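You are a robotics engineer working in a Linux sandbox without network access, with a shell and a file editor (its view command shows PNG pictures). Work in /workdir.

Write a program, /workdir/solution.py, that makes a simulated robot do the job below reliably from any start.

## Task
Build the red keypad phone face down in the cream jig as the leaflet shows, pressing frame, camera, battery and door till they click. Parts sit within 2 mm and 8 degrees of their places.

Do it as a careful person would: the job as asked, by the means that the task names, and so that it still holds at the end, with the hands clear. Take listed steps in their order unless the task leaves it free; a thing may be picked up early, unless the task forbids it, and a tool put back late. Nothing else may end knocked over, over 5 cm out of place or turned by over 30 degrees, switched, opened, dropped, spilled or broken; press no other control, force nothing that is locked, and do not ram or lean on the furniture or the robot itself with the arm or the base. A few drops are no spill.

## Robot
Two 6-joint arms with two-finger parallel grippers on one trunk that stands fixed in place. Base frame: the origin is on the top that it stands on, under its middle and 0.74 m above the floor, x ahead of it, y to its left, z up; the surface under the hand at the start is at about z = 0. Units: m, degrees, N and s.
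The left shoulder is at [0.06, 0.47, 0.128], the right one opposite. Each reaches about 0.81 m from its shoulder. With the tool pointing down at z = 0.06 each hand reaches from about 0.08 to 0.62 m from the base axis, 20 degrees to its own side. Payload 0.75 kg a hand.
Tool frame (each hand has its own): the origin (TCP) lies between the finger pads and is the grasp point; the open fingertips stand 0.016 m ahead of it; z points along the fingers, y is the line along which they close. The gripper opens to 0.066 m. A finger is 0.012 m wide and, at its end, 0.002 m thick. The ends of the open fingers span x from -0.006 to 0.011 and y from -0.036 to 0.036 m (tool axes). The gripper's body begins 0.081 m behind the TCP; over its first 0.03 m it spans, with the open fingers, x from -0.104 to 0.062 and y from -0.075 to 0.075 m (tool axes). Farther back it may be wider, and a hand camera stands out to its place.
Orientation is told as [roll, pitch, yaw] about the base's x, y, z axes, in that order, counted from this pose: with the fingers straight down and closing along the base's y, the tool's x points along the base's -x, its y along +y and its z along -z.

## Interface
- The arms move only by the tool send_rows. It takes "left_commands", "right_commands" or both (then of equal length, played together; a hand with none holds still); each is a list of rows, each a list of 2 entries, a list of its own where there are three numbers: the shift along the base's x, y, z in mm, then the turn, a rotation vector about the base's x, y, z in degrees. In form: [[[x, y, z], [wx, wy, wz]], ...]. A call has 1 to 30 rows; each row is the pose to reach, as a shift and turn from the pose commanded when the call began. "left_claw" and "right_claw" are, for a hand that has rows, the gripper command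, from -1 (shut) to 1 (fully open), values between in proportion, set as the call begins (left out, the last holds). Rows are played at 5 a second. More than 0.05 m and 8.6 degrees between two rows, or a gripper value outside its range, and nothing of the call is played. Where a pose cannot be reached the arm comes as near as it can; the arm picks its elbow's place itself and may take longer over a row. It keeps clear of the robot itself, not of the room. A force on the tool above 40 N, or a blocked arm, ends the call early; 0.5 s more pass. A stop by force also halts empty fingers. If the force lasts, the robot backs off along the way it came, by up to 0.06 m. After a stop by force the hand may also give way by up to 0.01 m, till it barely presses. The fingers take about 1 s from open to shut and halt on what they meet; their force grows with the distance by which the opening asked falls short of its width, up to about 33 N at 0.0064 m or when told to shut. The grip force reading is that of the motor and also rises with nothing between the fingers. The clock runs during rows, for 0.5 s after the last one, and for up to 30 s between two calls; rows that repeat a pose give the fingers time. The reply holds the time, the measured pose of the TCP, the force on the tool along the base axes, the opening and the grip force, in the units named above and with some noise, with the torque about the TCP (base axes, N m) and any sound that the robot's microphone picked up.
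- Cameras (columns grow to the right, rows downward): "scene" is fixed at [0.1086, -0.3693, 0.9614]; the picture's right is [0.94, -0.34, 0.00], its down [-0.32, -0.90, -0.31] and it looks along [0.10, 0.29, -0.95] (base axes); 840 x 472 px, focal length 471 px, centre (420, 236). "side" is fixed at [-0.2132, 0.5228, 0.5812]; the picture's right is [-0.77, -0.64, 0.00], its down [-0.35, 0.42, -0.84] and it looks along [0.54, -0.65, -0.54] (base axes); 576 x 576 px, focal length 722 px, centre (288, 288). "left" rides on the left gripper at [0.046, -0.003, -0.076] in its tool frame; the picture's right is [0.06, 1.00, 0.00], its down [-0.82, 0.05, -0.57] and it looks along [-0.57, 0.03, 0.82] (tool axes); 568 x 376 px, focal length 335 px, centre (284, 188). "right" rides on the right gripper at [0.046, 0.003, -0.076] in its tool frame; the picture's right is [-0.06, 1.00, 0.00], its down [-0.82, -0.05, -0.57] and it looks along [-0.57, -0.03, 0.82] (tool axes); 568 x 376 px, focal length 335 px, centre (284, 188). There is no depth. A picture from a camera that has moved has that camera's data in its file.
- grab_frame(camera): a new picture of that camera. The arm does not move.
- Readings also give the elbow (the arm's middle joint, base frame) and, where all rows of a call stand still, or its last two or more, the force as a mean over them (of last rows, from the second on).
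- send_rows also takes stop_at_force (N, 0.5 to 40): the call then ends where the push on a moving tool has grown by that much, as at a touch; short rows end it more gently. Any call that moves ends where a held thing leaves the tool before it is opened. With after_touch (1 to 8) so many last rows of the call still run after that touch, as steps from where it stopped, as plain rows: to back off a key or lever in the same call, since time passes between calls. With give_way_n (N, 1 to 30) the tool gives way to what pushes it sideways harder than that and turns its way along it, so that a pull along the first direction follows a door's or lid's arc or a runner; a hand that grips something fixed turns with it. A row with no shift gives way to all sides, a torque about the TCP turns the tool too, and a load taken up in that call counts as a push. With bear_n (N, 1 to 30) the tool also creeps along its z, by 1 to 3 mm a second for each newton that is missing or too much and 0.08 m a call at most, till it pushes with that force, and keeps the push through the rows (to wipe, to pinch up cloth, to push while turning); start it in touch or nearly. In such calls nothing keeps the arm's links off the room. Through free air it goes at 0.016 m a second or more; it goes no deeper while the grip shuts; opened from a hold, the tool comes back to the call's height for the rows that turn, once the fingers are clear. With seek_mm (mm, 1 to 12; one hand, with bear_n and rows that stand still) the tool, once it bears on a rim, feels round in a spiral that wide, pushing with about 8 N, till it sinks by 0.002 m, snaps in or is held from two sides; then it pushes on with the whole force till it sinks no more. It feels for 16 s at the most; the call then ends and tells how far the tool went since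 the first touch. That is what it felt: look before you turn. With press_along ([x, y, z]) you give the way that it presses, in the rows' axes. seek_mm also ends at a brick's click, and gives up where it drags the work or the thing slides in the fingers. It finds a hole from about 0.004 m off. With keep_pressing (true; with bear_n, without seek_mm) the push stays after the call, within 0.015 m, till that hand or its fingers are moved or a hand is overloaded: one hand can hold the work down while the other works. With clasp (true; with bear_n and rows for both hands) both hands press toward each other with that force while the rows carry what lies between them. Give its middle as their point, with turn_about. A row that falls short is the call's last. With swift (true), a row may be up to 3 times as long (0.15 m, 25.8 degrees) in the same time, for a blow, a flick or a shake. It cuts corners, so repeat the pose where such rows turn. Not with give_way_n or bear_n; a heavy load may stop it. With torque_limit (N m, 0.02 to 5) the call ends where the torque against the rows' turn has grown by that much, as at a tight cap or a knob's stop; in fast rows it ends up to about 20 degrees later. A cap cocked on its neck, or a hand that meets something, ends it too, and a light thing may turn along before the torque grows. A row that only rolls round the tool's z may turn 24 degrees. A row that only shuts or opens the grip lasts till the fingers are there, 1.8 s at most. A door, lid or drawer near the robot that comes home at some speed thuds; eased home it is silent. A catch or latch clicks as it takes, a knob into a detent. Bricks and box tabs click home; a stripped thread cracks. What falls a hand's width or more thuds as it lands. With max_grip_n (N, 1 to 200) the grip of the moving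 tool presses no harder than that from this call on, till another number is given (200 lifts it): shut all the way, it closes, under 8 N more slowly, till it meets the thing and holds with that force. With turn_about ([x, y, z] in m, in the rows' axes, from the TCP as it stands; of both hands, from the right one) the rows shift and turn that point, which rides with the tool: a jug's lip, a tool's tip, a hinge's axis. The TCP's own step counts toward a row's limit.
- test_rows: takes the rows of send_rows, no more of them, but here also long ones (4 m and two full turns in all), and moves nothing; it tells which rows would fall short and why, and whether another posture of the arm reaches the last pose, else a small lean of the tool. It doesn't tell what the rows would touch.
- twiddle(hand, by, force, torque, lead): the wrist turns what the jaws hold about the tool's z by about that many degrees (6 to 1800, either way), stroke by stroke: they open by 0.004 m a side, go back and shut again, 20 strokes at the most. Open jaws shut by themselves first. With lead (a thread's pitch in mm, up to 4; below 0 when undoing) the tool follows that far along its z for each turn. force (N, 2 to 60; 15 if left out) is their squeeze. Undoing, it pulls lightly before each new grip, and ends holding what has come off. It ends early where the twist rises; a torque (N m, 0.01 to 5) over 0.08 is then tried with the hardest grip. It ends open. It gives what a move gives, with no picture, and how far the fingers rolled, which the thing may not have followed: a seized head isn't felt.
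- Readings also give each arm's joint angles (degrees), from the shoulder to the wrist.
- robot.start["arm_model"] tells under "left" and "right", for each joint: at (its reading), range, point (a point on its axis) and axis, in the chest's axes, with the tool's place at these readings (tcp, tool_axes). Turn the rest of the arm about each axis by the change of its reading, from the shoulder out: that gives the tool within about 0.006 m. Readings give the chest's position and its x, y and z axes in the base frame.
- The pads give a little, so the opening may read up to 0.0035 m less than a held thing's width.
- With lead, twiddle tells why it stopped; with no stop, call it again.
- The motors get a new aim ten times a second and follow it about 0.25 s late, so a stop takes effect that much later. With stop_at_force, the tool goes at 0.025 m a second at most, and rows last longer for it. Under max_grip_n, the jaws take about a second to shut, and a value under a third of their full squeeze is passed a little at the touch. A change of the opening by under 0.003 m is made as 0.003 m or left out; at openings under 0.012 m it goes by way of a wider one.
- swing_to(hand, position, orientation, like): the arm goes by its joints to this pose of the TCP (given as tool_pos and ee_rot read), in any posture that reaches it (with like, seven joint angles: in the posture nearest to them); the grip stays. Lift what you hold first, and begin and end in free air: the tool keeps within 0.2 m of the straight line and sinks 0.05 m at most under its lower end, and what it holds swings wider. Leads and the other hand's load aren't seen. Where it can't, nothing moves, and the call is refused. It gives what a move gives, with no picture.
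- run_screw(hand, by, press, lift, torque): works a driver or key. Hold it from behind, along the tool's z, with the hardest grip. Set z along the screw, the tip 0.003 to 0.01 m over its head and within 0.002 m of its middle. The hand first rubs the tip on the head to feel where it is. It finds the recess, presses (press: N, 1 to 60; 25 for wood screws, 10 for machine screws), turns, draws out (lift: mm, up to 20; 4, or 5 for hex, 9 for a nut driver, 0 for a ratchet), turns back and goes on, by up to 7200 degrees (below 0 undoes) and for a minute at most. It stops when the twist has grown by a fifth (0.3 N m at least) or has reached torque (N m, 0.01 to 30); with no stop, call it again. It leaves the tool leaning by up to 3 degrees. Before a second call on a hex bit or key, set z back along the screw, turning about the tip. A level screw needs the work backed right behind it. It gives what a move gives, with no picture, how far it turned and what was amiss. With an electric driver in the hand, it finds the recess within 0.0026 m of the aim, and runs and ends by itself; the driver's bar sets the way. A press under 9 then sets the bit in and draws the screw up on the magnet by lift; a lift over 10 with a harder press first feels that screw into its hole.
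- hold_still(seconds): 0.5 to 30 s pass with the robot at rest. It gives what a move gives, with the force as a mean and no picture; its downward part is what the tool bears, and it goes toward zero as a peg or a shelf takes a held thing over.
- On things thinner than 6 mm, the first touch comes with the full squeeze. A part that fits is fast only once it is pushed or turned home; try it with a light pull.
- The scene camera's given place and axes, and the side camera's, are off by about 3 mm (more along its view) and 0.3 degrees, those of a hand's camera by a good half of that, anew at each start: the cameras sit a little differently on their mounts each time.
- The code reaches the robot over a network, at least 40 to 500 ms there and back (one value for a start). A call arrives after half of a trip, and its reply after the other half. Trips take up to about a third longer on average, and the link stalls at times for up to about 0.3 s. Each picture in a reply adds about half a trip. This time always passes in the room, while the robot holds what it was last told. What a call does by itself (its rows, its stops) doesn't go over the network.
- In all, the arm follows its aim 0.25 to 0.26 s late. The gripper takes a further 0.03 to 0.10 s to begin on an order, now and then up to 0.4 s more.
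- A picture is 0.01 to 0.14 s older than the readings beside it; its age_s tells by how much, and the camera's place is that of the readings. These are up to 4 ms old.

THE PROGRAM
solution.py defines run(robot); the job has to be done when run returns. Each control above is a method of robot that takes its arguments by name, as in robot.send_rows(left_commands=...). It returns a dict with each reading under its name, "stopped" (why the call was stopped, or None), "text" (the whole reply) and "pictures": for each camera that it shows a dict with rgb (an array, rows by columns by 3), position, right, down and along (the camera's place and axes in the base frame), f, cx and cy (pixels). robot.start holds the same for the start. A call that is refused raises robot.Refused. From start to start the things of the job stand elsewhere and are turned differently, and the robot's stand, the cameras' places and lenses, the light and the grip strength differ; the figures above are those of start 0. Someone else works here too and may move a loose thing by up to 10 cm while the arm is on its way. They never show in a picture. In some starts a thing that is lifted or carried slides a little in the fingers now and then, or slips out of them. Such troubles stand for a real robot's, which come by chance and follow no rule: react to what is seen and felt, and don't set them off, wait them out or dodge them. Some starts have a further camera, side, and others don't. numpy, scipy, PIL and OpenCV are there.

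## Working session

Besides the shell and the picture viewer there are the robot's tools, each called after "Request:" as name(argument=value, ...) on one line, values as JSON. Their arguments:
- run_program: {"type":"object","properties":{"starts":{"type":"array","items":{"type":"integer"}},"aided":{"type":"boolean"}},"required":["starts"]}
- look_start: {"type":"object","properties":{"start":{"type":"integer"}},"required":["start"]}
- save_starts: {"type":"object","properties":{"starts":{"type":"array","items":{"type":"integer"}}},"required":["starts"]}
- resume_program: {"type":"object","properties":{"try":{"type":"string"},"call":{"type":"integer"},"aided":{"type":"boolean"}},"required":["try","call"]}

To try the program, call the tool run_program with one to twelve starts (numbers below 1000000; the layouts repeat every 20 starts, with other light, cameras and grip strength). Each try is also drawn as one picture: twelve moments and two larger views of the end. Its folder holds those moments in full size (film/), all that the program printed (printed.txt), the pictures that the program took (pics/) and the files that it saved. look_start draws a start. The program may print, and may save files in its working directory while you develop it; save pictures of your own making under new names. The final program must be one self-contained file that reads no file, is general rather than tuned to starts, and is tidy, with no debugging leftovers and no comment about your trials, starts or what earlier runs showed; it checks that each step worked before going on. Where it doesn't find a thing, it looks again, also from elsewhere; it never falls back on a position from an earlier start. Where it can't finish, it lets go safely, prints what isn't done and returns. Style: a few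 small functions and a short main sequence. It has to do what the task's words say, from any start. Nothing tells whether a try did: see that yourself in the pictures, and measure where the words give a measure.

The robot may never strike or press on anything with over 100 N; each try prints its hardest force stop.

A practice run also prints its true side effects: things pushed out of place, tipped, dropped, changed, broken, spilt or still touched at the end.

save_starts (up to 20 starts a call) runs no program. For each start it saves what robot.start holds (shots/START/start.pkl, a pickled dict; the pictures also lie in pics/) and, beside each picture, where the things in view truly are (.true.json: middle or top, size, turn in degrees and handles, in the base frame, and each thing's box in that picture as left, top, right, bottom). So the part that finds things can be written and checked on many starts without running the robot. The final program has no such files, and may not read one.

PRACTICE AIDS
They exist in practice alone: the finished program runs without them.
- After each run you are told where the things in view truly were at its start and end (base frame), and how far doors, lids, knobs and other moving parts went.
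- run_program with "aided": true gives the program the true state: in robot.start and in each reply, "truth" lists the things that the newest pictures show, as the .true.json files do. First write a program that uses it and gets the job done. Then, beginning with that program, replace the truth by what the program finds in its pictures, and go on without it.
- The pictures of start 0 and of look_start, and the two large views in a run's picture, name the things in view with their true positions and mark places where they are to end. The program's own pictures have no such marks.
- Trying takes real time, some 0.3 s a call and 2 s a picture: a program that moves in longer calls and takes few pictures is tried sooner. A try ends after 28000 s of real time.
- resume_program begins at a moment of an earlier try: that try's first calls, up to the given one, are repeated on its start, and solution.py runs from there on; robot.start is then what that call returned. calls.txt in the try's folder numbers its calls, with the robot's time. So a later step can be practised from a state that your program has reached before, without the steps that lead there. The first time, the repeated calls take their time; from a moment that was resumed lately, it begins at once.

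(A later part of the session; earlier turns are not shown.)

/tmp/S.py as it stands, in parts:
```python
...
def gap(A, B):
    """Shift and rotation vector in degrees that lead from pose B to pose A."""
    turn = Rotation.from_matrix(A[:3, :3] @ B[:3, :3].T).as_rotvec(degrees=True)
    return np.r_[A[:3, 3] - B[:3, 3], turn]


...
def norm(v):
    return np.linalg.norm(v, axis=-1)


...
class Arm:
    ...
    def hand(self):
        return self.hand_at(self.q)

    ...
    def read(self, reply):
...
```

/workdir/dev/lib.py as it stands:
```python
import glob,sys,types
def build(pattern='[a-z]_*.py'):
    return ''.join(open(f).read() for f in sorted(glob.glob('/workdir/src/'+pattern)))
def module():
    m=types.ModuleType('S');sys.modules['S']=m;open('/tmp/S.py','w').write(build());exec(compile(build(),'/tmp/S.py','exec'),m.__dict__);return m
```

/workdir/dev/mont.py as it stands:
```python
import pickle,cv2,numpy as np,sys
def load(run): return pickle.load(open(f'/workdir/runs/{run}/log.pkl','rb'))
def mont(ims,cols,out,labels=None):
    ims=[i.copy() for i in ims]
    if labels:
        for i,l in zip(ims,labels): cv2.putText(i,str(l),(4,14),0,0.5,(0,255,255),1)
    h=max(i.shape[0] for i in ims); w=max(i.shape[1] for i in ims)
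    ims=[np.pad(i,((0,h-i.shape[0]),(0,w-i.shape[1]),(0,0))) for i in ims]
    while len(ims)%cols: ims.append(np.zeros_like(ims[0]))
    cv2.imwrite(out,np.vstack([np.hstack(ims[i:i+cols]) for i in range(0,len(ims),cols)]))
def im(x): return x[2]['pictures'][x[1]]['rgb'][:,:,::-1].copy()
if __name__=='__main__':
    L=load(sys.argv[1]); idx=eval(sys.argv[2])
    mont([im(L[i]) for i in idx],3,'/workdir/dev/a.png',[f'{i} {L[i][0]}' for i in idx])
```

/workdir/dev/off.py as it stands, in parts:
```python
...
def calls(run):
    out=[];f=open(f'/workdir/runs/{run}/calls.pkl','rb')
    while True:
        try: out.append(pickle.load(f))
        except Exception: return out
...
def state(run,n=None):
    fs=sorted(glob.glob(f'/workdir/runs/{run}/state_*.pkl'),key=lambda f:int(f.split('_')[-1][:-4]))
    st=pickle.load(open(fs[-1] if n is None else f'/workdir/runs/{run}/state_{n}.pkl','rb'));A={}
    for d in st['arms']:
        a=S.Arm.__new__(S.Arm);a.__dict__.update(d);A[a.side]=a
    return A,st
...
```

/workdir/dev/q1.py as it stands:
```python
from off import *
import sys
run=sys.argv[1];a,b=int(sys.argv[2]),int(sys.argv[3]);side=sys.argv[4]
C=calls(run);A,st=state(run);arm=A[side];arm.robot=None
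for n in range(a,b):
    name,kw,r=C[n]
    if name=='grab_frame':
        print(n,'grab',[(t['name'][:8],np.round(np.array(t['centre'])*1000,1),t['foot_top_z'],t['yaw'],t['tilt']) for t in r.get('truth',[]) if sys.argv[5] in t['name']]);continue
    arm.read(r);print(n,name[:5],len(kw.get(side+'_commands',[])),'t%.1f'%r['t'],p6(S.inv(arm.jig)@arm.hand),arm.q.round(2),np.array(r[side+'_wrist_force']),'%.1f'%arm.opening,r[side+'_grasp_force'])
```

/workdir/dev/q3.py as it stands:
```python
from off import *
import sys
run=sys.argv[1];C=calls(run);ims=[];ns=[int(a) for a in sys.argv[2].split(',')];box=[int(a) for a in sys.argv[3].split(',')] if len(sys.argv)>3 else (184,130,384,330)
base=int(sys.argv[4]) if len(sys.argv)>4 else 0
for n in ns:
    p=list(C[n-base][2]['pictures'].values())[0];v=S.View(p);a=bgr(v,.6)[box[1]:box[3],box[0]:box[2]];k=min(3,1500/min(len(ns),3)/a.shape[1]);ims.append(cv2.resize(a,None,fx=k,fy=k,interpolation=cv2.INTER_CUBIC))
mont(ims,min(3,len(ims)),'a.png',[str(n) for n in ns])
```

```bash
cd /workdir/dev; python q3.py 030_start4 179,192,216,223,230,249 220,50,350,160; for s in 7 8; do echo == $s; grep -v "rec #" ../runs/030_start$s/printed.txt | cut -c1-200 | sed 's/ *$//' | grep -v "settle True" | tail -60; done
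```

```text
== 7
 inspect #138 miss 0.29 0.97 0.97 [ 0.13 -0.08  0.62] true [260.  32.  13.  17. -89.   0.]
 press #145 height -0.37 F 3
 inspect #147 miss 0.38 0.98 0.98 [-0.22 -0.17  0.6 ] true [260.  33.  13.  16. -89.   0.]
FIT #147 t260 keymat
   tri 0.96 [ 185.67 -247.63   17.02   -1.45   -0.65  -58.32]
 located #153 microphone right [ 185.67 -247.63   17.02  -58.32] true [ 187. -247.   16.   19.  -58.    0.]
 picked #159 width 7.2 force 13.4 hold [ -0.31  -0.     0.04   0.    -5.91 180.  ]
   aim #161 1.00 hold [   0.04   -0.05   -0.19   -0.01  -10.   -179.99] on seat [ 1.89 -1.69  7.33 -0.22 -4.94  0.38] base [-0.54  0.06  0.01] true [258.  57.  21.  25. -89.   2.]
   aim #171 0.69 hold [ -0.21  -0.09  -0.1   -0.04  -9.97 179.99] on seat [ 0.24 -0.17  4.31  0.18  0.02  0.04] base [-0.54  0.06  0.01] true [260.  59.  18.  22. -90.   4.]
 inspect #176 miss 1.17 0.62 0.62 [-0.51 -1.02  2.16] true [259.  58.  15.  20. -89.  14.]
 press #184 height 2.31 F 3
 inspect #186 miss 1.81 0.62 0.71 [-0.33 -1.4  -5.91] true [258.  58.  15.  20. -89.  13.]
   tri 0.83 [255.59  58.28  16.12  11.88  -3.97 -92.39]
 located #192 microphone left [255.59  58.28  16.12 -92.39] true [258.  58.  15.  20. -89.  13.]
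   settle False 24 calls [ 1.19  1.09  2.43  0.34 -0.66  0.05]
 picked #218 width 7.4 force 10.1 hold [ 0.01 -0.   -2.39  0.    0.24  0.  ]
   aim #220 0.94 hold [-0.04  0.15 -2.35 -0.07  0.25  0.01] on seat [-8.01  0.15  1.32 -0.9   2.02  0.05] base [ 0.05 -0.65 -0.16] true [260.  68.  16.  20. -90.   5.]
   settle False 12 calls [-0.92 -0.73 -0.39 -0.15  0.49 -0.33]
   aim #243 0.94 hold [-0.12  0.16 -2.36 -0.08  0.25  0.03] on seat [-1.43 -1.04  2.68 -0.22  0.49 -0.17] base [ 0.36 -0.52 -0.3 ] true [259.  61.  18.  21. -90.   3.]
   settle False 12 calls [ 0.03  0.35 -1.26 -0.15  0.24 -0.26]
   aim #256 0.94 hold [-0.05  0.14 -2.35 -0.08  0.24  0.04] on seat [-0.22  0.36  1.51 -0.12  0.28 -0.31] base [ 0.55 -0.57 -0.28] true [260.  60.  16.  20. -90.   3.]
 inspect #260 miss 1.14 0.83 0.88 [-1.04 -0.84 -4.24] true [259.  61.  16.  20. -90.   4.]
 press #266 height 2.46 F 3
 inspect #268 miss 0.96 0.83 0.92 [0.12 0.62 4.94] true [261.  60.  16.  20. -90.   4.]
   tri 0.88 [257.31  60.17  17.82  -2.93   0.4  -84.79]
 located #272 microphone left [257.31  60.17  17.82 -84.79] true [261.  60.  16.  20. -90.   4.]
Setback with the microphone: the fingers missed it
   tri 0.83 [261.87  31.63  17.2   -2.74   1.13 -51.75]
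 located #293 microphone left [261.87  31.63  17.2  -51.75] true [265.  32.  17.  20.  39.   2.]
   settle False 24 calls [ 3.15  0.16  2.72  0.01 -1.18  0.01]
Setback with the microphone: the fingers missed it
   tri 0.83 [261.29  32.92  18.24  -1.66   4.28 -47.86]
 located #325 microphone left [261.29  32.92  18.24 -47.86] true [266.  31.  17.  20.  40.   2.]
Setback with the microphone: the fingers missed it
, line 785, in pick
    self.locate(part)
    ~~~~~~~~~~~^^^^^^
  File "solution.py", line 1025, in new
    n0 = SPY.n; r = old(*a, **k); fn(r, n0, *a, **k); return r
                    ~~~^^^^^^^^^
  File "solution.py", line 776, in locate
    if self.examine(part, lead):
       ~~~~~~~~~~~~^^^^^^^^^^^^
  File "solution.py", line 753, in examine
    one = first and recognise(first, part, lead, least)
                    ~~~~~~~~~^^^^^^^^^^^^^^^^^^^^^^^^^^
  File "solution.py", line 1025, in new
    n0 = SPY.n; r = old(*a, **k); fn(r, n0, *a, **k); return r
                    ~~~^^^^^^^^^
  File "solution.py", line 961, in recognise
    score, seen = attempt(level(best[1].pose) @ nudge((0, 0, 0, *tilt, 0)), 8, 16, 5)
                  ~~~~~~~^^^^^^^^^^^^^^^^^^^^^^^^^^^^^^^^^^^^^^^^^^^^^^^^^^^^^^^^^^^^
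  File "solution.py", line 947, in attempt
    guess = search(view, part.edges, T, reach, min(turn, part.period))[1]
            ~~~~~~^^^^^^^^^^^^^^^^^^^^^^^^^^^^^^^^^^^^^^^^^^^^^^^^^^^^
  File "solution.py", line 252, in search
    total += response(tuple(change), way)[v:v + side, u:u + side]
ValueError: operands could not be broadcast together with shapes (41,41) (0,41) (41,41)

calls 384 sim 644.2 real 733 cpu 31 fitted 3
== 8
   tri 0.68 [395.52 115.67  16.37  -0.27   0.2  -93.51]
 located #303 circuit board left [395.52 115.67  16.37 -93.51] true [394. 123.  16.  19. -92.   0.]
 picked #309 width 42.1 force 8.5 hold [-0.42  0.    0.18  0.   14.96  0.  ]
   aim #311 0.76 hold [-0.04  0.04 -0.4   0.04 14.25  0.12] on seat [-1.38  0.26  8.11 -0.13 -0.2  -0.23] base [ 0.11 -0.36 -0.05] true [260. -89.  25.  29. -90.   1.]
   aim #318 0.80 hold [-0.01  0.07 -0.45  0.15 15.04  0.28] on seat [ 0.12  0.    2.69  0.08  1.17 -0.  ] base [ 0.11 -0.36 -0.05] true [260. -90.  19.  24. -90.   1.]
 inspect #323 miss 0.10 0.86 0.86 [ 0.05 -0.04 -0.06] true [260. -91.  17.  20. -90.   0.]
 press #331 height -0.24 F 3
 inspect #333 miss 0.29 0.88 0.87 [ 0.29  0.02 -0.17] true [260. -91.  17.  20. -90.   0.]
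FIT #333 t510 circuit board
   tri 0.90 [346.43 -65.07   0.78   0.5   -0.31  99.26]
 located #339 middle frame right [346.43 -65.07   0.78  99.26] true [348. -65.   0.   9.  99.   0.]
 picked #343 width 47.3 force 14.5 hold [  0.3   -0.    -1.52   0.     0.24 180.  ]
   aim #345 0.97 hold [  0.1   -0.01  -1.55  -0.09  -0.04 179.76] on seat [ 1.02  0.65 12.46  0.19 -0.39  0.24] base [ 0.13 -0.21  0.14] true [260. -91.  28.  37. -90.   0.]
   settle False 12 calls [-0.38  0.04  0.23 -0.18  0.13  0.24]
   aim #361 0.98 hold [  0.1   -0.01  -1.54  -0.12  -0.06 179.76] on seat [ 0.47 -0.11  5.23  0.09 -0.14  0.17] base [ 0.13 -0.21  0.14] true [260. -90.  20.  30. -90.   0.]
   aim #363 0.98 hold [  0.09  -0.01  -1.54  -0.16  -0.13 179.75] on seat [ 0.18 -0.    5.26  0.05 -0.17  0.16] base [ 0.13 -0.21  0.14] true [260. -90.  20.  30. -90.   0.]
 inspect #367 miss 0.26 0.97 0.97 [0.1  0.02 0.21] true [260. -90.  17.  26. -90.   0.]
   ! #376 send_rows None ['heard: snap']
 press #378 height -0.89 F 20
 inspect #380 miss 0.58 0.96 0.96 [0.48 0.55 0.03] true [260. -90.  16.  25. -90.   0.]
FIT #380 t586 middle frame
   tri 1.00 [ 143.28 -354.09   16.26   -0.43    0.46  -99.53]
 located #384 camera right [ 143.28 -354.09   16.26  -99.53] true [ 145. -354.   16.   22. -100.    0.]
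   settle False 24 calls [28.81 -9.12 13.97 -0.14 -0.4   8.01]
Setback with the camera: the fingers missed it
   ! #413 send_rows stopped in row 9 (right hand): the arm was blocked (arm near the robot's body); the commanded pose is now the measured one ["stopped in row 9 (right hand): the arm was blocked (arm
Setback with the camera: stopped in row 9 (right hand): the arm was blocked (arm near the robot's body); the commanded pose is now the measured one
   tri 0.95 [ 143.27 -353.81   16.4    -0.29    1.75  -99.62]
 located #419 camera right [ 143.27 -353.81   16.4   -99.62] true [ 145. -354.   16.   22. -100.    0.]
   settle False 24 calls [ 18.36 -14.25  11.78   0.41  -1.38  25.  ]
Setback with the camera: the fingers missed it
   ! #448 send_rows stopped in row 10 (right hand): the arm was blocked (arm near the robot's body); the commanded pose is now the measured one ["stopped in row 10 (right hand): the arm was blocked (a
Setback with the camera: stopped in row 10 (right hand): the arm was blocked (arm near the robot's body); the commanded pose is now the measured one
   tri 0.93 [ 143.12 -353.99   16.48   -0.43    1.67  -99.63]
 located #454 camera right [ 143.12 -353.99   16.48  -99.63] true [ 145. -354.   16.   22. -100.    0.]
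   settle False 24 calls [ 16.89 -12.38  11.39   0.8   -1.51  28.75]
Setback with the camera: the fingers missed it
   ! #483 send_rows stopped in row 11 (right hand): the arm was blocked (arm near the robot's body); the commanded pose is now the measured one ["stopped in row 11 (right hand): the arm was blocked (a
Setback with the camera: stopped in row 11 (right hand): the arm was blocked (arm near the robot's body); the commanded pose is now the measured one
   tri 0.91 [ 143.22 -353.87   16.71   -0.4     1.52  -99.81]
 located #489 camera right [ 143.22 -353.87   16.71  -99.81] true [ 145. -354.   16.   22. -100.    0.]
   settle False 24 calls [14.48 -9.44 12.21  0.84 -0.83 28.79]
Setback with the camera: the fingers missed it
   ! #518 send_rows stopped in row 11 (right hand): the arm was blocked (arm near the robot's body); the commanded pose is now the measured one ["stopped in row 11 (right hand): the arm was blocked (a
Setback with the camera: stopped in row 11 (right hand): the arm was blocked (arm near the robot's body); the commanded pose is now the measured one
Traceback (most recent call last):
  File "solution.py", line 1070, in run
    try: (main or final_run)(SPY)
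         ~~~~~~~~~~~~~~~~~~~^^^^^
  File "solution.py", line 1085, in main
    for p in b.parts: b.fit(p)
                      ~~~~~^^^
  File "solution.py", line 1025, in new
    n0 = SPY.n; r = old(*a, **k); fn(r, n0, *a, **k); return r
                    ~~~^^^^^^^^^
  File "solution.py", line 928, in fit
    raise Trouble("the %s does not go in" % part.name)
<run_path>.Trouble: the camera does not go in

calls 520 sim 808.7 real 817 cpu 37 fitted 7
```

View /workdir/dev/a.png

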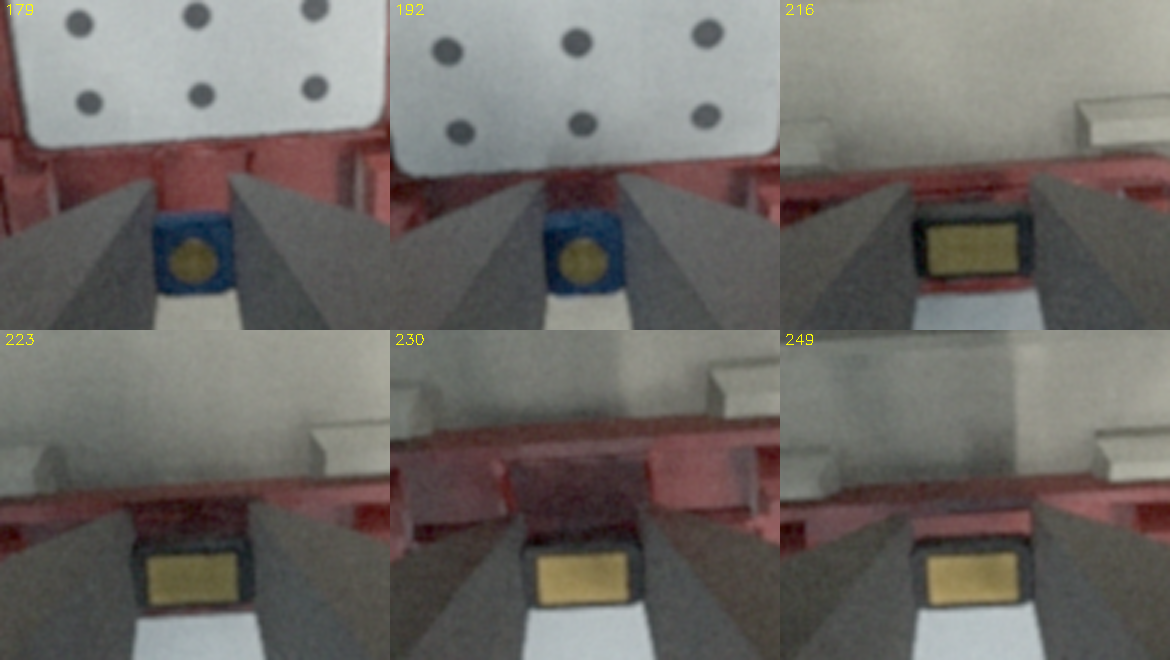

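```bash
cd /workdir/dev; python q3.py 030_start7 161,171,176,186,256,260 200,40,370,200; python q1.py 030_start7 158 187 right microph | cut -c1-190; grep -v "rec #" ../runs/030_start6/printed.txt | cut -c1-200 | sed 's/ *$//' | grep -E "FIT|Setback|inspect|False|!" | cut -c1-150
```

```text
158 send_ 1 t280.1 [ 257.1   -73.91    4.68   -0.08   -5.92 -148.57] [ 56.19  -7.04 139.47   8.57  44.73 -70.2 ] [-0.8 -0.1 -0.5] 7.2 13.3
159 send_ 3 t281.3 [ 257.8   -73.26   17.21   -0.     -5.63 -149.04] [ 56.2   -8.91 138.31   7.89  47.87 -69.  ] [-0.2  0.  -3.6] 7.2 13.4
160 send_ 14 t284.8 [ -47.53   -1.43    9.06    0.22   -5.07 -179.67] [ 68.33  44.87  57.41   3.31  72.72 -22.61] [-2.9 -7.7 -0.3] 7.2 13.2
161 grab [('micropho', array([258.,  57.,  23.]), [0.021, 0.025], -89.0, 2)]
162 send_ 6 t287.0 [ -50.18   -0.71    4.99   -0.04   -9.79 -179.85] [ 67.76  41.84  64.22   5.12  64.5  -23.79] [ 1.1  3.  -2.2] 7.2 13.4
163 send_ 4 t288.5 [ -49.08   -0.76    9.09   -0.04   -9.85 -179.87] [ 67.72  41.3   64.41   5.14  64.8  -23.8 ] [-0.6 -1.4 -0.9] 7.2 14.1
164 send_ 4 t289.9 [ -50.28    0.07    9.37   -0.22  -10.2  -179.87] [ 67.7   41.29  64.41   5.11  64.42 -23.81] [1.2 2.2 0.8] 7.2 13.3
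165 send_ 4 t291.4 [ -50.03    1.67    3.66   -0.4   -10.19 -179.62] [ 67.58  41.7   64.79   5.01  63.59 -24.17] [ 0.5 -1.4 -1.8] 7.4 13.5
166 send_ 4 t292.8 [ -50.07    0.18    6.48   -0.31  -10.09 -179.79] [ 67.72  41.5   64.59   4.99  64.1  -23.83] [-1.6 -1.8 -0.5] 7.2 13.3
167 send_ 4 t294.3 [ -49.7     1.67    6.26   -0.3   -10.17 -179.7 ] [ 67.54  41.51  64.62   5.09  64.01 -24.15] [-1.2 -2.9  0.6] 7.2 13.6
168 send_ 4 t295.7 [ -48.8     1.25    6.27   -0.18   -9.91 -179.85] [ 67.55  41.5   64.6    5.07  64.31 -23.99] [-1.5 -2.1 -0.1] 7.2 13.5
169 send_ 4 t297.1 [ -49.47    1.66    5.96   -0.28  -10.12 -179.85] [ 67.54  41.51  64.68   5.06  63.99 -23.99] [-0.7 -1.2 -0.8] 7.2 13.7
170 send_ 4 t298.6 [ -49.55    0.05    6.08   -0.23  -10.01 -179.96] [ 67.71  41.48  64.69   5.02  64.12 -23.7 ] [-0.3  0.  -0.1] 7.2 13.0
171 grab [('micropho', array([260.,  59.,  20.]), [0.018, 0.022], -90.0, 4)]
172 send_ 1 t299.8 [-49.6    1.77   6.17  -0.3  -10.15 179.92] [ 67.55  41.49  64.67   5.01  63.96 -23.73] [ 1.4  0.  -1.2] 13.1 0.1
173 send_ 7 t301.9 [ -49.92    3.03   32.31   -0.66  -10.26 -179.95] [ 67.57  39.99  62.3    4.62  67.6  -23.49] [ 0.1  0.2 -3.7] 13.1 0.1
174 send_ 3 t303.1 [ -50.64   -2.14   27.33    0.14   -0.01 -179.58] [ 69.26  50.12  43.92   1.29  85.63 -21.3 ] [ -4.7 -11.2  -1.1] 13.1 0.1
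175 send_ 1 t305.4 [ -50.54   -1.49   26.25   -0.04    0.04 -179.57] [ 69.27  50.16  44.04   1.1   85.45 -21.29] [2.6 6.2 0.3] 65.9 0.1
176 grab [('micropho', array([259.,  58.,  17.]), [0.015, 0.02], -89.0, 14)]
177 send_ 1 t310.3 [ -49.23   -2.77   25.97    0.27    0.38 -179.57] [ 69.28  50.15  44.12   1.27  85.81 -21.29] [-0.5 -0.7 -0.4] 0.0 25.8
178 send_ 2 t311.4 [ -48.14    0.35   10.49    0.26    0.85 -179.57] [ 69.    51.19  45.12   1.09  84.21 -21.53] [0.3 0.9 2. ] 0.0 25.8
179 send_ 5 t313.0 [ -50.3     0.41   10.03    0.26    0.26 -179.83] [ 68.99  51.19  45.19   1.31  83.58 -21.31] [2.1 6.3 0.4] 0.0 25.7
180 send_ 4 t314.4 [ -51.32    0.49    7.82    0.25    0.22 -179.82] [ 69.01  51.56  44.92   1.32  83.45 -21.3 ] [ 4.2 10.5  2.6] 0.0 25.8
181 send_ 4 t315.9 [ -48.6    -0.27    8.59    0.53    0.92 -179.83] [ 68.98  51.54  44.83   1.32  84.31 -21.3 ] [-2.4 -5.3 -1.2] 0.0 26.2
182 send_ 6 t317.7 [ -50.23    0.13    7.5     0.15   -0.06 -179.71] [ 69.01  50.81  46.41   1.32  82.4  -21.41] [ 1.8  2.9 11.4] 0.0 25.8
183 send_ 6 t319.6 [ -50.56    0.13    7.72    0.2     0.15 -179.7 ] [ 69.03  51.17  45.69   1.29  82.99 -21.39] [-0.2  0.7  2.5] 0.0 25.7
184 send_ 7 t321.6 [-52.45   1.52  33.91  -0.15  -0.26 179.99] [ 69.05  50.61  41.71   1.11  87.   -21.08] [ 2.4  7.2 -1.8] 0.0 25.4
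185 send_ 1 t323.3 [-52.53   1.42  34.41  -0.16  -0.29 180.  ] [ 69.06  50.59  41.66   1.11  87.06 -21.07] [ 2.3  5.9 -2.3] 66.1 0.0
186 grab [('micropho', array([258.,  58.,  17.]), [0.015, 0.02], -89.0, 13)]
 inspect #70 miss 0.27 0.99 0.99 [-0.27  0.23  0.01] true [210. -40.  12.  19. -90.   0.]
 inspect #81 miss 0.32 0.99 0.99 [0.06 0.32 0.  ] true [210. -40.  12.  19. -90.   0.]
FIT #81 t175 front housing
   settle False 12 calls [-0.21  0.98 -0.66  0.16  0.17  0.4 ]
 inspect #126 miss 0.52 0.88 0.87 [ 0.52 -0.14  0.  ] true [210. -62.  13.  16. -90.   0.]
 inspect #137 miss 0.23 0.90 0.90 [ 0.23 -0.19 -0.02] true [209. -62.  13.  16. -90.   0.]
FIT #137 t268 display
 inspect #165 miss 0.45 0.97 0.98 [0.45 0.15 0.08] true [210. -18.  13.  17. -90.   0.]
 inspect #173 miss 0.06 0.95 0.95 [0.06 0.01 0.09] true [210. -18.  13.  17. -90.   0.]
FIT #173 t330 keymat
 inspect #210 miss 0.19 0.67 0.67 [ 0.19  0.03 -1.09] true [210.   9.  13.  16. -90.   0.]
 inspect #219 miss 0.23 0.67 0.67 [ 0.23 -0.05  0.33] true [210.   9.  13.  16. -90.   0.]
FIT #219 t411 microphone
 inspect #255 miss 1.42 0.53 0.57 [ 1.42 -0.17  0.87] true [209. -91.  13.  19. -90.  22.]
Setback with the earpiece: the fingers missed it
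 inspect #302 miss 0.13 0.80 0.80 [-0.13 -0.05 -0.56] true [210. -89.  13.  16. -90.   0.]
 inspect #310 miss 0.36 0.53 0.53 [ 0.2  -0.35  0.07] true [209. -90.  13.  16. -90.   0.]
FIT #310 t565 earpiece
 inspect #338 miss 0.67 0.90 0.90 [-0.67 -0.01  0.11] true [210. -40.  17.  20. -90.   0.]
 inspect #350 miss 0.34 0.90 0.90 [-0.34 -0.01  0.08] true [210. -40.  17.  20. -90.   0.]
FIT #350 t637 circuit board
 inspect #382 miss 0.59 0.98 0.98 [-0.59 -0.05 -0.17] true [210. -39.  17.  26. -90.   0.]
   ! #391 send_rows None ['heard: snap']
 inspect #395 miss 0.25 0.96 0.96 [ 0.25  0.02 -0.08] true [210. -40.  16.  25. -90.   0.]
FIT #395 t718 middle frame
 inspect #428 miss 0.34 0.55 0.55 [-0.34 -0.08  0.  ] true [210. -82.  23.  28. -90.   0.]
   ! #436 send_rows None ['heard: snap']
 inspect #440 miss 0.40 0.57 0.59 [-0.01 -0.07  4.09] true [210. -82.  21.  27. -90.   0.]
FIT #440 t798 camera
 inspect #464 miss 0.31 0.86 0.83 [0.18 0.31 0.  ] true [222.   1.  21.  25. -91.   0.]
 inspect #473 miss 0.35 0.89 0.89 [0.35 0.04 0.  ] true [222.   0.  21.  25. -91.   0.]
FIT #473 t857 vibration motor
 inspect #495 miss 0.46 0.56 0.56 [ 0.46  0.28 -0.  ] true [201.   1.  21.  26. -91.   0.]
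 inspect #505 miss 0.47 0.62 0.62 [0.47 0.18 0.  ] true [201.   0.  21.  26. -91.   0.]
FIT #505 t914 loudspeaker
 inspect #525 miss 0.30 1.00 1.00 [-0.18 -0.24  0.26] true [209. -40.  21.  22. -90.   0.]
 inspect #534 miss 0.48 1.00 1.00 [ 0.36 -0.47  0.07] true [209. -41.  21.  22. -90.   0.]
FIT #534 t968 SIM card
 inspect #558 miss 0.26 0.91 0.91 [-0.26 -0.07  0.3 ] true [210. -41.  24.  29. -90.   0.]
   ! #565 send_rows None ['heard: snap']
 inspect #569 miss 0.36 0.95 0.95 [-0.36 -0.01  0.3 ] true [210. -40.  23.  28. -90.   0.]
FIT #569 t1028 battery
 inspect #611 miss 2.36 0.87 0.92 [-2.36 -0.   -0.16] true [210. -40.  23.  31. -90.   0.]
 inspect #640 miss 2.58 0.87 0.92 [-2.58  0.1  -0.02] true [210. -40.  23.  31. -90.   0.]
 inspect #667 miss 2.10 0.87 0.92 [-2.1  -0.04 -0.1 ] true [210. -40.  23.  31. -90.   0.]
   settle False 12 calls [-0.04  0.32 -0.23  0.05  0.14  0.13]
 inspect #702 miss 1.32 0.86 0.86 [1.32 0.02 0.08] true [210. -40.  23.  31. -90.   0.]
 inspect #736 miss 2.45 0.86 0.92 [-2.45 -0.17 -0.14] true [210. -40.  23.  31. -90.   0.]
   settle False 12 calls [ 0.03 -0.56  0.78  0.16 -0.02 -0.19]
 inspect #779 miss 2.03 0.86 0.91 [-2.03 -0.07 -0.04] true [210. -40.  23.  31. -90.   0.]
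 inspect #804 miss 2.15 0.87 0.91 [-2.15 -0.12  0.18] true [210. -40.  23.  31. -90.   0.]
 inspect #826 miss 0.53 0.86 0.86 [0.27 0.47 0.07] true [210. -39.  23.  31. -90.   0.]
   ! #834 send_rows None ['heard: snap']
 inspect #838 miss 0.60 0.87 0.87 [0.49 0.46 0.14] true [210. -40.  21.  29. -90.   0.]
FIT #838 t1472 battery door
```

View /workdir/dev/a.png

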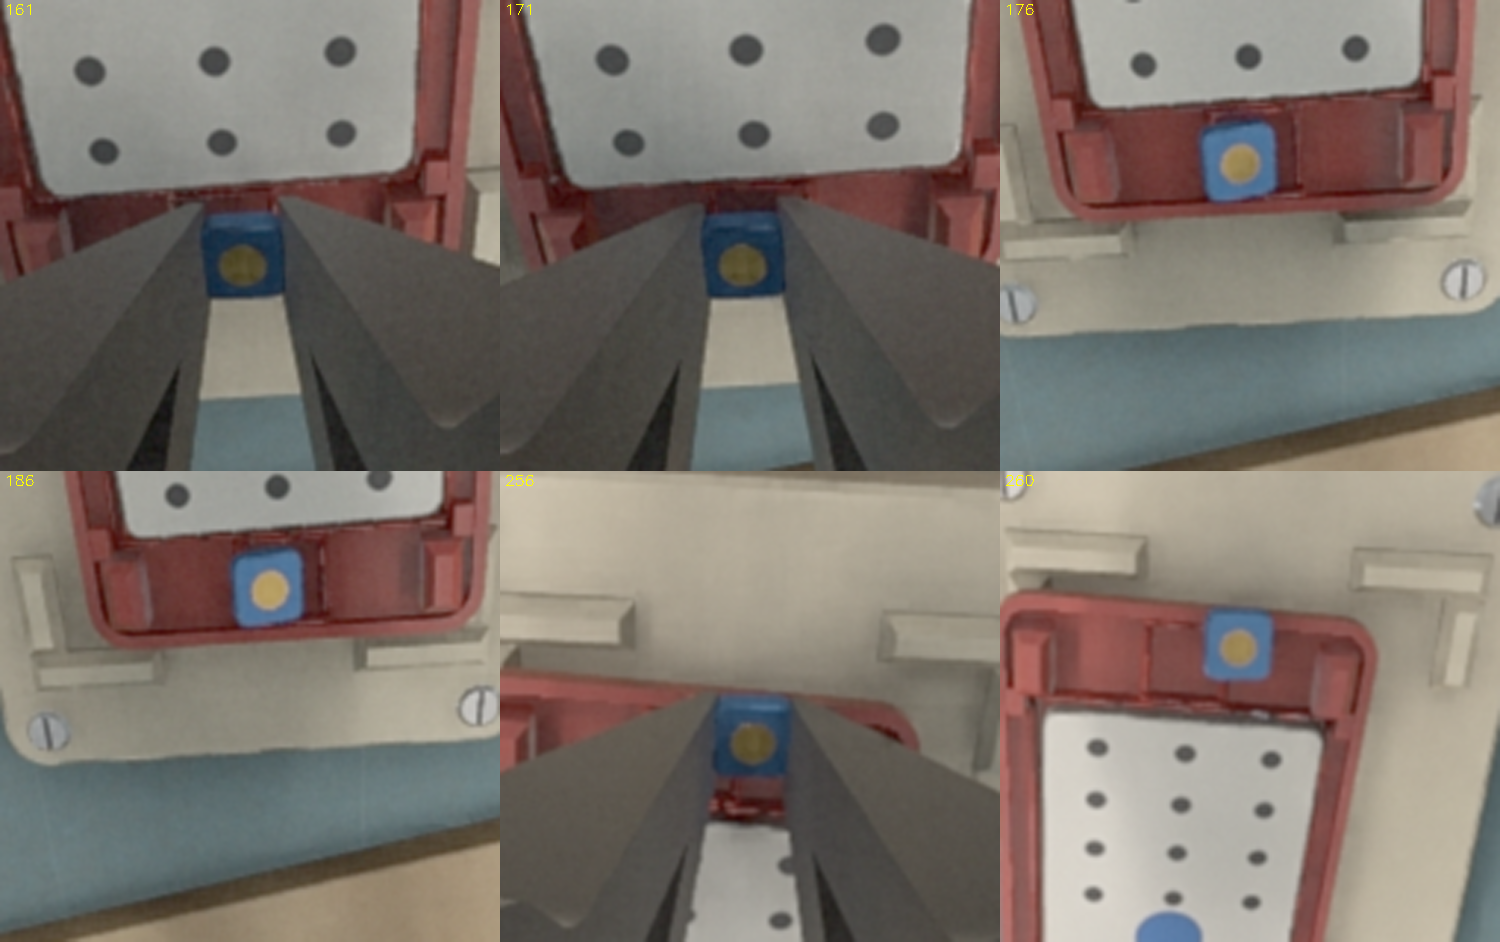

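```bash
cd /workdir/dev; cat > q11.py <<'E'
from off import *
import sys
for run in sys.argv[1:]:
    C=calls(run);A,st=state(run)
    last={};prevkw={}
    for n,(name,kw,r) in enumerate(C):
        if name=='grab_frame' or r is None: continue
        for side,arm in A.items():
            arm.robot=None;q0=arm.q.copy();H0=arm.hand;o0=arm.opening;arm.read(r)
            rows=kw.get(side+'_commands')
            if n and rows and np.abs(rows).max()<1e-6:
                d=S.gap(arm.hand,H0)
                print(run[-2:],n,side[0],'rows',len(rows),'op %.0f>%.0f'%(o0,arm.opening),'z %.0f'%arm.hand[2,3],'dq',(arm.q-q0).round(2),'d',d[:3].round(1),'prev',len(prevkw.get(side,[])), '***' if np.linalg.norm(d[:2])>.5 else '')
            if rows: prevkw[side]=rows
E
python q11.py 030_start6 030_start7 | cut -c1-150
```

```text
t6 55 l rows 1 op 66>47 z 16 dq [ 0.    0.02 -0.05 -0.29  0.03 -0.11] d [ 0.9 -0.1  0.1] prev 4 ***
t6 67 l rows 1 op 47>53 z 17 dq [-0.01 -0.03  0.04 -0.   -0.36  0.  ] d [ 0.4 -1.2  0.1] prev 4 ***
t6 69 l rows 1 op 53>66 z 43 dq [-0.02 -0.03 -0.46 -0.02  0.26 -0.41] d [ 0.7 -1.1  2.6] prev 6 ***
t6 71 l rows 1 op 66>0 z 44 dq [ 0.01 -0.08 -0.06 -0.09 -0.18 -0.08] d [ 0.6 -1.   1.1] prev 1 ***
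t6 80 l rows 1 op 0>66 z 43 dq [ 0.01 -0.28  0.02  0.15 -0.2   0.04] d [-0.3 -1.2  2.5] prev 7 ***
t6 88 l rows 1 op 50>34 z 16 dq [ 0.02 -0.05  0.04  0.11 -0.1   0.07] d [-0.3 -0.4  0.2] prev 4 
t6 122 l rows 1 op 34>39 z 18 dq [ 0.   -0.01 -0.02  0.    0.    0.  ] d [ 0.  -0.1  0.2] prev 4 
t6 125 l rows 1 op 39>66 z 39 dq [-0.    0.14 -0.09 -0.02  0.04 -0.  ] d [ 0.1  0.  -0.9] prev 3 
t6 127 l rows 1 op 66>0 z 39 dq [-0.    0.14 -0.25  0.22  0.02  0.04] d [-0.6 -1.  -0.1] prev 1 ***
t6 136 l rows 1 op 0>66 z 45 dq [ 0.01 -0.15 -0.06  0.05  0.21  0.  ] d [-0.4  0.2  1.8] prev 7 
t6 147 l rows 1 op 53>36 z 16 dq [ 0.07 -0.07  0.05 -0.21 -0.34  0.21] d [ 0.6 -0.9  0.1] prev 4 ***
t6 162 l rows 1 op 36>41 z 16 dq [ 0.    0.01  0.07 -0.01  0.02  0.  ] d [-0.1  0.4 -0.4] prev 4 
t6 164 l rows 1 op 41>66 z 41 dq [-0.04 -0.1  -0.08  0.29 -0.1  -0.41] d [-0.3 -1.1  1.3] prev 6 ***
t6 166 l rows 1 op 66>0 z 44 dq [ 0.04 -0.27 -0.05 -0.31 -0.19  0.01] d [ 1.2 -1.1  2.6] prev 1 ***
t6 172 l rows 1 op 0>66 z 43 dq [-0.02 -0.14 -0.03  0.01 -0.2  -0.01] d [ 0.4 -1.   1.4] prev 6 ***
t6 188 r rows 1 op 23>7 z 16 dq [ 0.01 -0.03  0.01  0.11 -0.02  0.32] d [-0.3  0.2  0.1] prev 4 
t6 206 r rows 1 op 7>13 z 17 dq [-0.01  0.01  0.01  0.   -0.17 -0.1 ] d [ 0.2  0.5 -0.2] prev 4 ***
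t6 209 r rows 1 op 13>66 z 41 dq [ 0.01 -0.05  0.07  0.01  0.17  0.  ] d [-0.4 -0.9  0.1] prev 4 ***
t6 211 r rows 1 op 66>0 z 41 dq [-0.02 -0.13  0.13  0.   -0.28 -0.01] d [0.3 0.5 0.5] prev 1 ***
t6 218 r rows 1 op 0>66 z 41 dq [ 0.   -0.19 -0.03 -0.26 -0.05 -0.01] d [1.1 0.3 1.9] prev 6 ***
t6 229 r rows 1 op 27>11 z 16 dq [ 0.    0.   -0.   -0.4   0.05  0.28] d [ 1.  -0.6 -0. ] prev 4 ***
t6 251 r rows 1 op 11>17 z 17 dq [-0.19 -0.02  0.    0.22 -0.05 -0.14] d [ 0.6 -0.1  0.1] prev 4 ***
t6 254 r rows 1 op 17>66 z 41 dq [-0.08 -0.24  0.38  0.24 -0.15 -0.2 ] d [-0.7 -1.2 -0. ] prev 2 ***
t6 264 r rows 1 op 18>15 z 16 dq [-0.06  0.    0.01  0.07 -0.29 -0.05] d [ 0.5  0.9 -0.4] prev 4 ***
t6 265 r rows 1 op 15>20 z 16 dq [ 0.18 -0.01 -0.01  0.04  0.18 -0.01] d [-1.5  0.   0.3] prev 1 ***
t6 273 r rows 1 op 19>12 z 17 dq [-0.08  0.04 -0.16  0.01  0.25  0.31] d [ 0.5 -0.2  0.5] prev 8 ***
t6 298 r rows 1 op 12>18 z 19 dq [-0.    0.01 -0.02 -0.    0.05 -0.  ] d [-0.  -0.1  0. ] prev 4 
t6 301 r rows 1 op 18>66 z 41 dq [-0.02 -0.17  0.32 -0.1  -0.14 -0.09] d [ 0.  -1.3 -0.3] prev 4 ***
t6 303 r rows 1 op 66>0 z 42 dq [-0.1  -0.13  0.1   0.21 -0.15 -0.4 ] d [0.1 0.2 0.5] prev 1 
t6 309 r rows 1 op 0>66 z 40 dq [-0.02  0.02 -0.12 -0.05  0.01  0.  ] d [0.5 0.5 0.4] prev 6 ***
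t6 319 l rows 1 op 60>42 z 15 dq [-0.   -0.03  0.02  0.19  0.21 -0.21] d [-1.   0.4  0.1] prev 4 ***
t6 335 l rows 1 op 42>48 z 20 dq [-0.03  0.01 -0.01 -0.26  0.03  0.07] d [ 1.2  0.4 -0. ] prev 4 ***
t6 337 l rows 1 op 48>66 z 47 dq [-0.01 -0.1  -0.06  0.25 -0.06  0.02] d [-0.6 -0.9  1.2] prev 7 ***
t6 339 l rows 1 op 66>0 z 48 dq [-0.02 -0.09 -0.11 -0.   -0.32 -0.05] d [ 0.7 -1.7  1.4] prev 1 ***
t6 349 l rows 1 op 0>66 z 46 dq [-0.01 -0.44 -0.02  0.04 -0.21 -0.  ] d [ 0.4 -1.5  4.1] prev 6 ***
t6 364 r rows 1 op 66>47 z 2 dq [-0.01  0.02 -0.06 -0.01  0.03 -0.  ] d [0.2 0.1 0.1] prev 4 
t6 379 r rows 1 op 47>53 z 22 dq [-0.04  0.02  0.01  0.02 -0.36 -0.02] d [ 0.6  1.1 -0.2] prev 4 ***
t6 381 r rows 1 op 53>66 z 46 dq [ 0.04 -0.03 -0.07 -0.04 -0.03  0.03] d [0.  0.6 0.6] prev 6 ***
t6 383 r rows 1 op 66>0 z 48 dq [-0.   -0.11 -0.12 -0.02  0.04 -0.1 ] d [0.3 0.6 1.5] prev 1 ***
t6 394 r rows 1 op 0>66 z 46 dq [ 0.   -0.16 -0.08 -0.04 -0.07  0.01] d [0.5 0.9 1.7] prev 6 ***
t6 409 r rows 1 op 26>9 z 16 dq [-0.07 -0.01 -0.01  0.   -0.08 -0.14] d [0.4 0.2 0.1] prev 4 
t6 425 r rows 1 op 9>14 z 26 dq [ 0.03  0.02 -0.02 -0.19 -0.05  0.11] d [ 0.5  0.1 -0.1] prev 4 
t6 427 r rows 1 op 14>66 z 49 dq [-0.   -0.14 -0.03  0.02 -0.   -0.15] d [0.1 0.4 1.2] prev 6 
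t6 429 r rows 1 op 66>0 z 51 dq [ 0.01 -0.22 -0.12  0.04 -0.2   0.05] d [0.5 1.7 2.1] prev 1 ***
t6 439 r rows 1 op 0>66 z 51 dq [ 0.   -0.13 -0.05 -0.02  0.05 -0.09] d [0.1 0.2 1.2] prev 6 
t6 448 r rows 1 op 27>9 z 16 dq [ 0.1  -0.04  0.07  0.03 -0.18 -0.06] d [-0.2  0.5 -0.1] prev 4 ***
t6 461 r rows 1 op 9>15 z 24 dq [-0.02 -0.03  0.04  0.04 -0.01 -0.01] d [-0.  -0.1  0.1] prev 4 
t6 463 r rows 1 op 15>66 z 52 dq [ 0.03 -0.23 -0.02 -0.07 -0.26 -0.02] d [0.5 1.3 2. ] prev 7 ***
t6 465 r rows 1 op 66>0 z 53 dq [-0.   -0.16 -0.02 -0.02  0.04  0.05] d [0.1 0.1 1.5] prev 1 
t6 472 r rows 1 op 0>66 z 52 dq [ 0.   -0.14 -0.11 -0.08 -0.06 -0.04] d [0.6 0.9 1.8] prev 7 ***
t6 480 r rows 1 op 34>17 z 16 dq [-0.02 -0.01 -0.03  0.11  0.21  0.  ] d [-0.5 -0.3  0.2] prev 4 ***
t6 492 r rows 1 op 17>22 z 24 dq [ 0.01 -0.   -0.02 -0.01  0.07  0.01] d [-0.1 -0.1  0.1] prev 4 
t6 494 r rows 1 op 22>66 z 49 dq [ 0.01 -0.16 -0.06 -0.03 -0.16 -0.19] d [0.4 1.1 1.7] prev 6 ***
t6 496 r rows 1 op 66>0 z 51 dq [ 0.06 -0.14 -0.09 -0.05 -0.07 -0.01] d [-0.1  1.   1.7] prev 1 ***
t6 504 r rows 1 op 0>66 z 54 dq [ 0.02 -0.29 -0.07  0.11  0.1  -0.  ] d [-0.5  0.5  2.8] prev 7 ***
t6 513 r rows 1 op 30>15 z 16 dq [ 0.03  0.02 -0.02 -0.38 -0.03  0.2 ] d [ 0.8 -0.6  0. ] prev 4 ***
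t6 522 r rows 1 op 15>19 z 24 dq [ 0.01 -0.01  0.01  0.06  0.01 -0.01] d [-0.3  0.   0. ] prev 4 
t6 524 r rows 1 op 19>66 z 51 dq [-0.01 -0.   -0.51 -0.01  0.45 -0.06] d [0.5 1.1 2.5] prev 6 ***
t6 526 r rows 1 op 66>0 z 52 dq [ 0.05 -0.21 -0.05 -0.03 -0.44 -0.02] d [0.5 2.2 1.9] prev 1 ***
t6 533 r rows 1 op 0>66 z 48 dq [ 0.04 -0.02 -0.28 -0.02  0.36 -0.03] d [-0.1  0.4  1.5] prev 6 
t6 542 r rows 1 op 51>33 z 16 dq [-0.01 -0.02 -0.01  0.01 -0.25 -0.06] d [0.9 0.6 0.2] prev 4 ***
t6 555 r rows 1 op 33>39 z 25 dq [ 0.   -0.01  0.    0.06  0.03  0.04] d [-0.2 -0.   0.1] prev 4 
t6 557 r rows 1 op 39>66 z 50 dq [ 0.   -0.01 -0.19  0.    0.21 -0.  ] d [0.1 0.3 1. ] prev 6 
t6 559 r rows 1 op 66>0 z 51 dq [ 0.02 -0.12 -0.08  0.02 -0.15  0.01] d [0.1 1.2 1.4] prev 1 ***
t6 568 r rows 1 op 0>66 z 54 dq [-0.01 -0.27 -0.09 -0.04 -0.04  0.  ] d [0.6 0.9 2.6] prev 6 ***
t6 578 r rows 1 op 66>47 z 4 dq [-0.01  0.01 -0.19 -0.25  0.51  0.02] d [ 0.2 -1.4  0.8] prev 4 ***
t6 607 r rows 1 op 47>53 z 29 dq [ 0.01  0.01 -0.01  0.13 -0.03  0.02] d [-0.4  0.3  0. ] prev 4 ***
t6 610 r rows 1 op 53>66 z 47 dq [ 0.04  0.38 -0.53 -0.2   0.51  0.1 ] d [ 0.5  0.4 -0.5] prev 2 ***
t6 622 r rows 1 op 55>47 z 27 dq [-0.01 -0.03  0.05 -0.07  0.01 -0.04] d [ 0.2 -0.4  0. ] prev 4 
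t6 637 r rows 1 op 47>53 z 30 dq [ 0.04 -0.05 -0.01  0.06  0.26  0.06] d [-0.8 -0.6  0.4] prev 4 ***
t6 639 r rows 1 op 53>66 z 56 dq [ 0.01 -0.27  0.02 -0.03 -0.37  0.01] d [0.6 1.5 2. ] prev 6 ***
t6 650 r rows 1 op 55>47 z 27 dq [-0.01 -0.02  0.01  0.16 -0.01 -0.04] d [-0.4  0.1  0.1] prev 9 
t6 664 r rows 1 op 47>53 z 30 dq [ 0.07 -0.02  0.01 -0.25 -0.19  0.19] d [0.5 0.5 0.1] prev 4 ***
t6 666 r rows 1 op 53>66 z 55 dq [-0.01 -0.27 -0.05  0.02 -0.21 -0.06] d [0.5 1.3 2.3] prev 6 ***
t6 677 r rows 1 op 55>47 z 26 dq [ 0.   -0.01 -0.01  0.04 -0.03  0.04] d [-0.1  0.2  0.1] prev 4 
t6 699 r rows 1 op 47>53 z 29 dq [-0.01 -0.01  0.01  0.13 -0.02  0.02] d [-0.3  0.1  0. ] prev 4 
t6 701 r rows 1 op 53>66 z 55 dq [ 0.01 -0.28 -0.01  0.02 -0.23  0.01] d [0.3 1.2 2.2] prev 6 ***
t6 722 r rows 1 op 55>47 z 26 dq [-0.01 -0.02  0.02 -0.1  -0.06  0.02] d [0.4 0.  0.1] prev 4 
t6 733 r rows 1 op 47>53 z 28 dq [ 0.01 -0.02 -0.   -0.   -0.24  0.01] d [0.2 0.9 0.2] prev 4 ***
t6 735 r rows 1 op 53>66 z 56 dq [-0.   -0.26 -0.04 -0.01 -0.36  0.  ] d [0.7 1.8 2.2] prev 6 ***
t6 753 r rows 1 op 55>47 z 26 dq [ 0.06 -0.02  0.02 -0.16 -0.23  0.12] d [0.3 0.7 0.1] prev 4 ***
t6 776 r rows 1 op 47>53 z 30 dq [ 0.    0.   -0.03 -0.27  0.1   0.01] d [ 0.8 -0.5  0.1] prev 4 ***
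t6 778 r rows 1 op 53>66 z 57 dq [ 0.03 -0.19 -0.15 -0.03  0.07  0.02] d [0.2 0.8 2.3] prev 6 ***
t6 787 r rows 1 op 55>47 z 27 dq [ 0.01 -0.01  0.    0.13 -0.04  0.03] d [-0.4  0.3  0.1] prev 4 ***
t6 801 r rows 1 op 47>53 z 30 dq [-0.01 -0.02 -0.01  0.11  0.18 -0.03] d [-0.5 -0.4  0.2] prev 4 ***
t6 803 r rows 1 op 53>66 z 56 dq [-0.01 -0.28  0.01  0.01 -0.23 -0.11] d [0.5 1.  2.2] prev 6 ***
t6 812 r rows 1 op 55>47 z 27 dq [-0.01 -0.02  0.02  0.12 -0.54  0.02] d [0.3 1.9 0. ] prev 4 ***
t6 823 r rows 1 op 47>53 z 30 dq [ 0.02 -0.07  0.05 -0.35 -0.05  0.08] d [ 1.  -0.3  0.3] prev 4 ***
t6 825 r rows 1 op 53>66 z 56 dq [ 0.02 -0.19 -0.21 -0.   -0.09 -0.09] d [0.5 1.7 2.5] prev 6 ***
t6 827 r rows 1 op 66>0 z 57 dq [ 0.02 -0.19 -0.06  0.02 -0.07  0.01] d [0.  0.9 1.9] prev 1 ***
t6 837 r rows 1 op 0>66 z 57 dq [ 0.02 -0.23 -0.12  0.01  0.11 -0.29] d [0.  0.6 2.4] prev 6 ***
t7 60 l rows 1 op 66>47 z 16 dq [-0.09 -0.01 -0.03  0.24  0.18 -0.37] d [-0.3  0.4  0.2] prev 4 
t7 72 l rows 1 op 47>53 z 16 dq [ 0.   -0.02  0.01  0.13 -0.14 -0.02] d [-0.3 -0.6  0.1] prev 4 ***
t7 74 l rows 1 op 53>66 z 39 dq [-0.01 -0.   -0.09  0.15  0.1   0.02] d [-0.4 -0.3  0.5] prev 6 
t7 76 l rows 1 op 66>0 z 43 dq [-0.03 -0.35 -0.03 -0.31 -0.13 -0.02] d [ 1.7 -0.6  3.2] prev 1 ***
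t7 83 l rows 1 op 0>66 z 41 dq [-0.02 -0.06 -0.2  -0.14  0.3  -0.03] d [0.6 0.2 1.5] prev 6 ***
t7 92 l rows 1 op 50>34 z 16 dq [-0.   -0.   -0.04  0.01  0.   -0.  ] d [ 0.1 -0.2  0.2] prev 4 
t7 102 l rows 1 op 34>39 z 16 dq [-0.01  0.   -0.02  0.06 -0.01  0.04] d [-0.1 -0.2  0.1] prev 4 
t7 104 l rows 1 op 39>66 z 42 dq [-0.01 -0.28  0.01  0.01 -0.39 -0.01] d [ 0.7 -1.7  2.5] prev 6 ***
t7 106 l rows 1 op 66>0 z 45 dq [ 0.01 -0.11 -0.32 -0.01  0.19  0.01] d [ 0.3 -1.   2.6] prev 1 ***
t7 113 l rows 1 op 0>66 z 41 dq [ 0.01 -0.   -0.09  0.21  0.09 -0.02] d [-0.8 -0.4  0.5] prev 6 ***
t7 122 l rows 1 op 54>36 z 16 dq [ 0.04 -0.05 -0.03  0.18 -0.1  -0.09] d [-0.2 -0.9  0.4] prev 4 ***
t7 135 l rows 1 op 36>42 z 18 dq [ 0.02 -0.03  0.03  0.19  0.06  0.02] d [-0.9 -0.   0.1] prev 4 ***
t7 137 l rows 1 op 42>66 z 41 dq [-0.01 -0.09 -0.01 -0.29 -0.29  0.24] d [ 1.6 -0.7  0.8] prev 6 ***
t7 139 l rows 1 op 66>0 z 44 dq [-0.03 -0.22 -0.12  0.13 -0.11  0.06] d [ 0.4 -1.4  2.5] prev 1 ***
t7 146 l rows 1 op 0>66 z 43 dq [ 0.   -0.07 -0.33 -0.09  0.39  0.03] d [ 0.5 -0.3  2.2] prev 6 ***
t7 158 r rows 1 op 24>7 z 17 dq [-0.08 -0.02 -0.02  0.17  0.13 -0.5 ] d [-0.2 -0.1  0.2] prev 4 
t7 172 r rows 1 op 7>13 z 18 dq [-0.16  0.01 -0.02 -0.   -0.15 -0.03] d [1.7 0.1 0.1] prev 4 ***
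t7 175 r rows 1 op 13>66 z 39 dq [ 0.01  0.05  0.12 -0.19 -0.19  0.01] d [ 0.7 -0.1 -1.1] prev 3 ***
t7 177 r rows 1 op 66>0 z 38 dq [ 0.01 -0.01  0.08  0.17  0.36  0.  ] d [-1.3 -1.3 -0.3] prev 1 ***
t7 185 r rows 1 op 0>66 z 47 dq [ 0.01 -0.02 -0.06  0.    0.06  0.01] d [-0.1  0.1  0.5] prev 7 
t7 217 l rows 1 op 16>7 z 18 dq [ 0.04  0.12 -0.05  0.08  0.4  -0.09] d [-0.8  1.2 -0.9] prev 4 ***
t7 257 l rows 1 op 7>13 z 17 dq [-0.12  0.02  0.    0.03  0.11 -0.02] d [ 0.6  0.8 -0.2] prev 4 ***
t7 259 l rows 1 op 13>66 z 42 dq [-0.02 -0.1  -0.13  0.01  0.1  -0.01] d [ 0.3 -0.4  1.4] prev 7 ***
t7 261 l rows 1 op 66>0 z 44 dq [ 0.03 -0.23 -0.05 -0.04 -0.48  0.07] d [ 0.9 -2.3  2.1] prev 1 ***
t7 267 l rows 1 op 0>66 z 44 dq [-0.02 -0.01 -0.09  0.01  0.1   0.24] d [ 0.2 -0.1  0.5] prev 7 
t7 286 l rows 1 op 15>0 z 16 dq [ 0.02  0.16  0.08 -0.16 -0.34  0.19] d [ 0.5 -0.3 -1.7] prev 4 ***
t7 287 l rows 1 op 0>14 z 16 dq [-0.28  0.01 -0.03 -0.07 -0.12  0.02] d [2.5 0.6 0. ] prev 1 ***
t7 318 l rows 1 op 16>11 z 20 dq [-0.18 -0.07  0.1   0.19  0.27 -0.02] d [0.2 1.7 0.1] prev 4 ***
t7 319 l rows 1 op 11>17 z 20 dq [ 0.29 -0.01 -0.03 -0.   -0.06 -0.  ] d [-2.  -1.4  0.2] prev 1 ***
t7 342 l rows 1 op 16>0 z 17 dq [ 0.08  0.02 -0.04 -0.12  0.   -0.23] d [-0.2 -0.3  0. ] prev 4 
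t7 343 l rows 1 op 0>14 z 17 dq [-0.27 -0.05  0.11 -0.01 -0.1  -0.09] d [ 2.   1.1 -0.1] prev 1 ***
```

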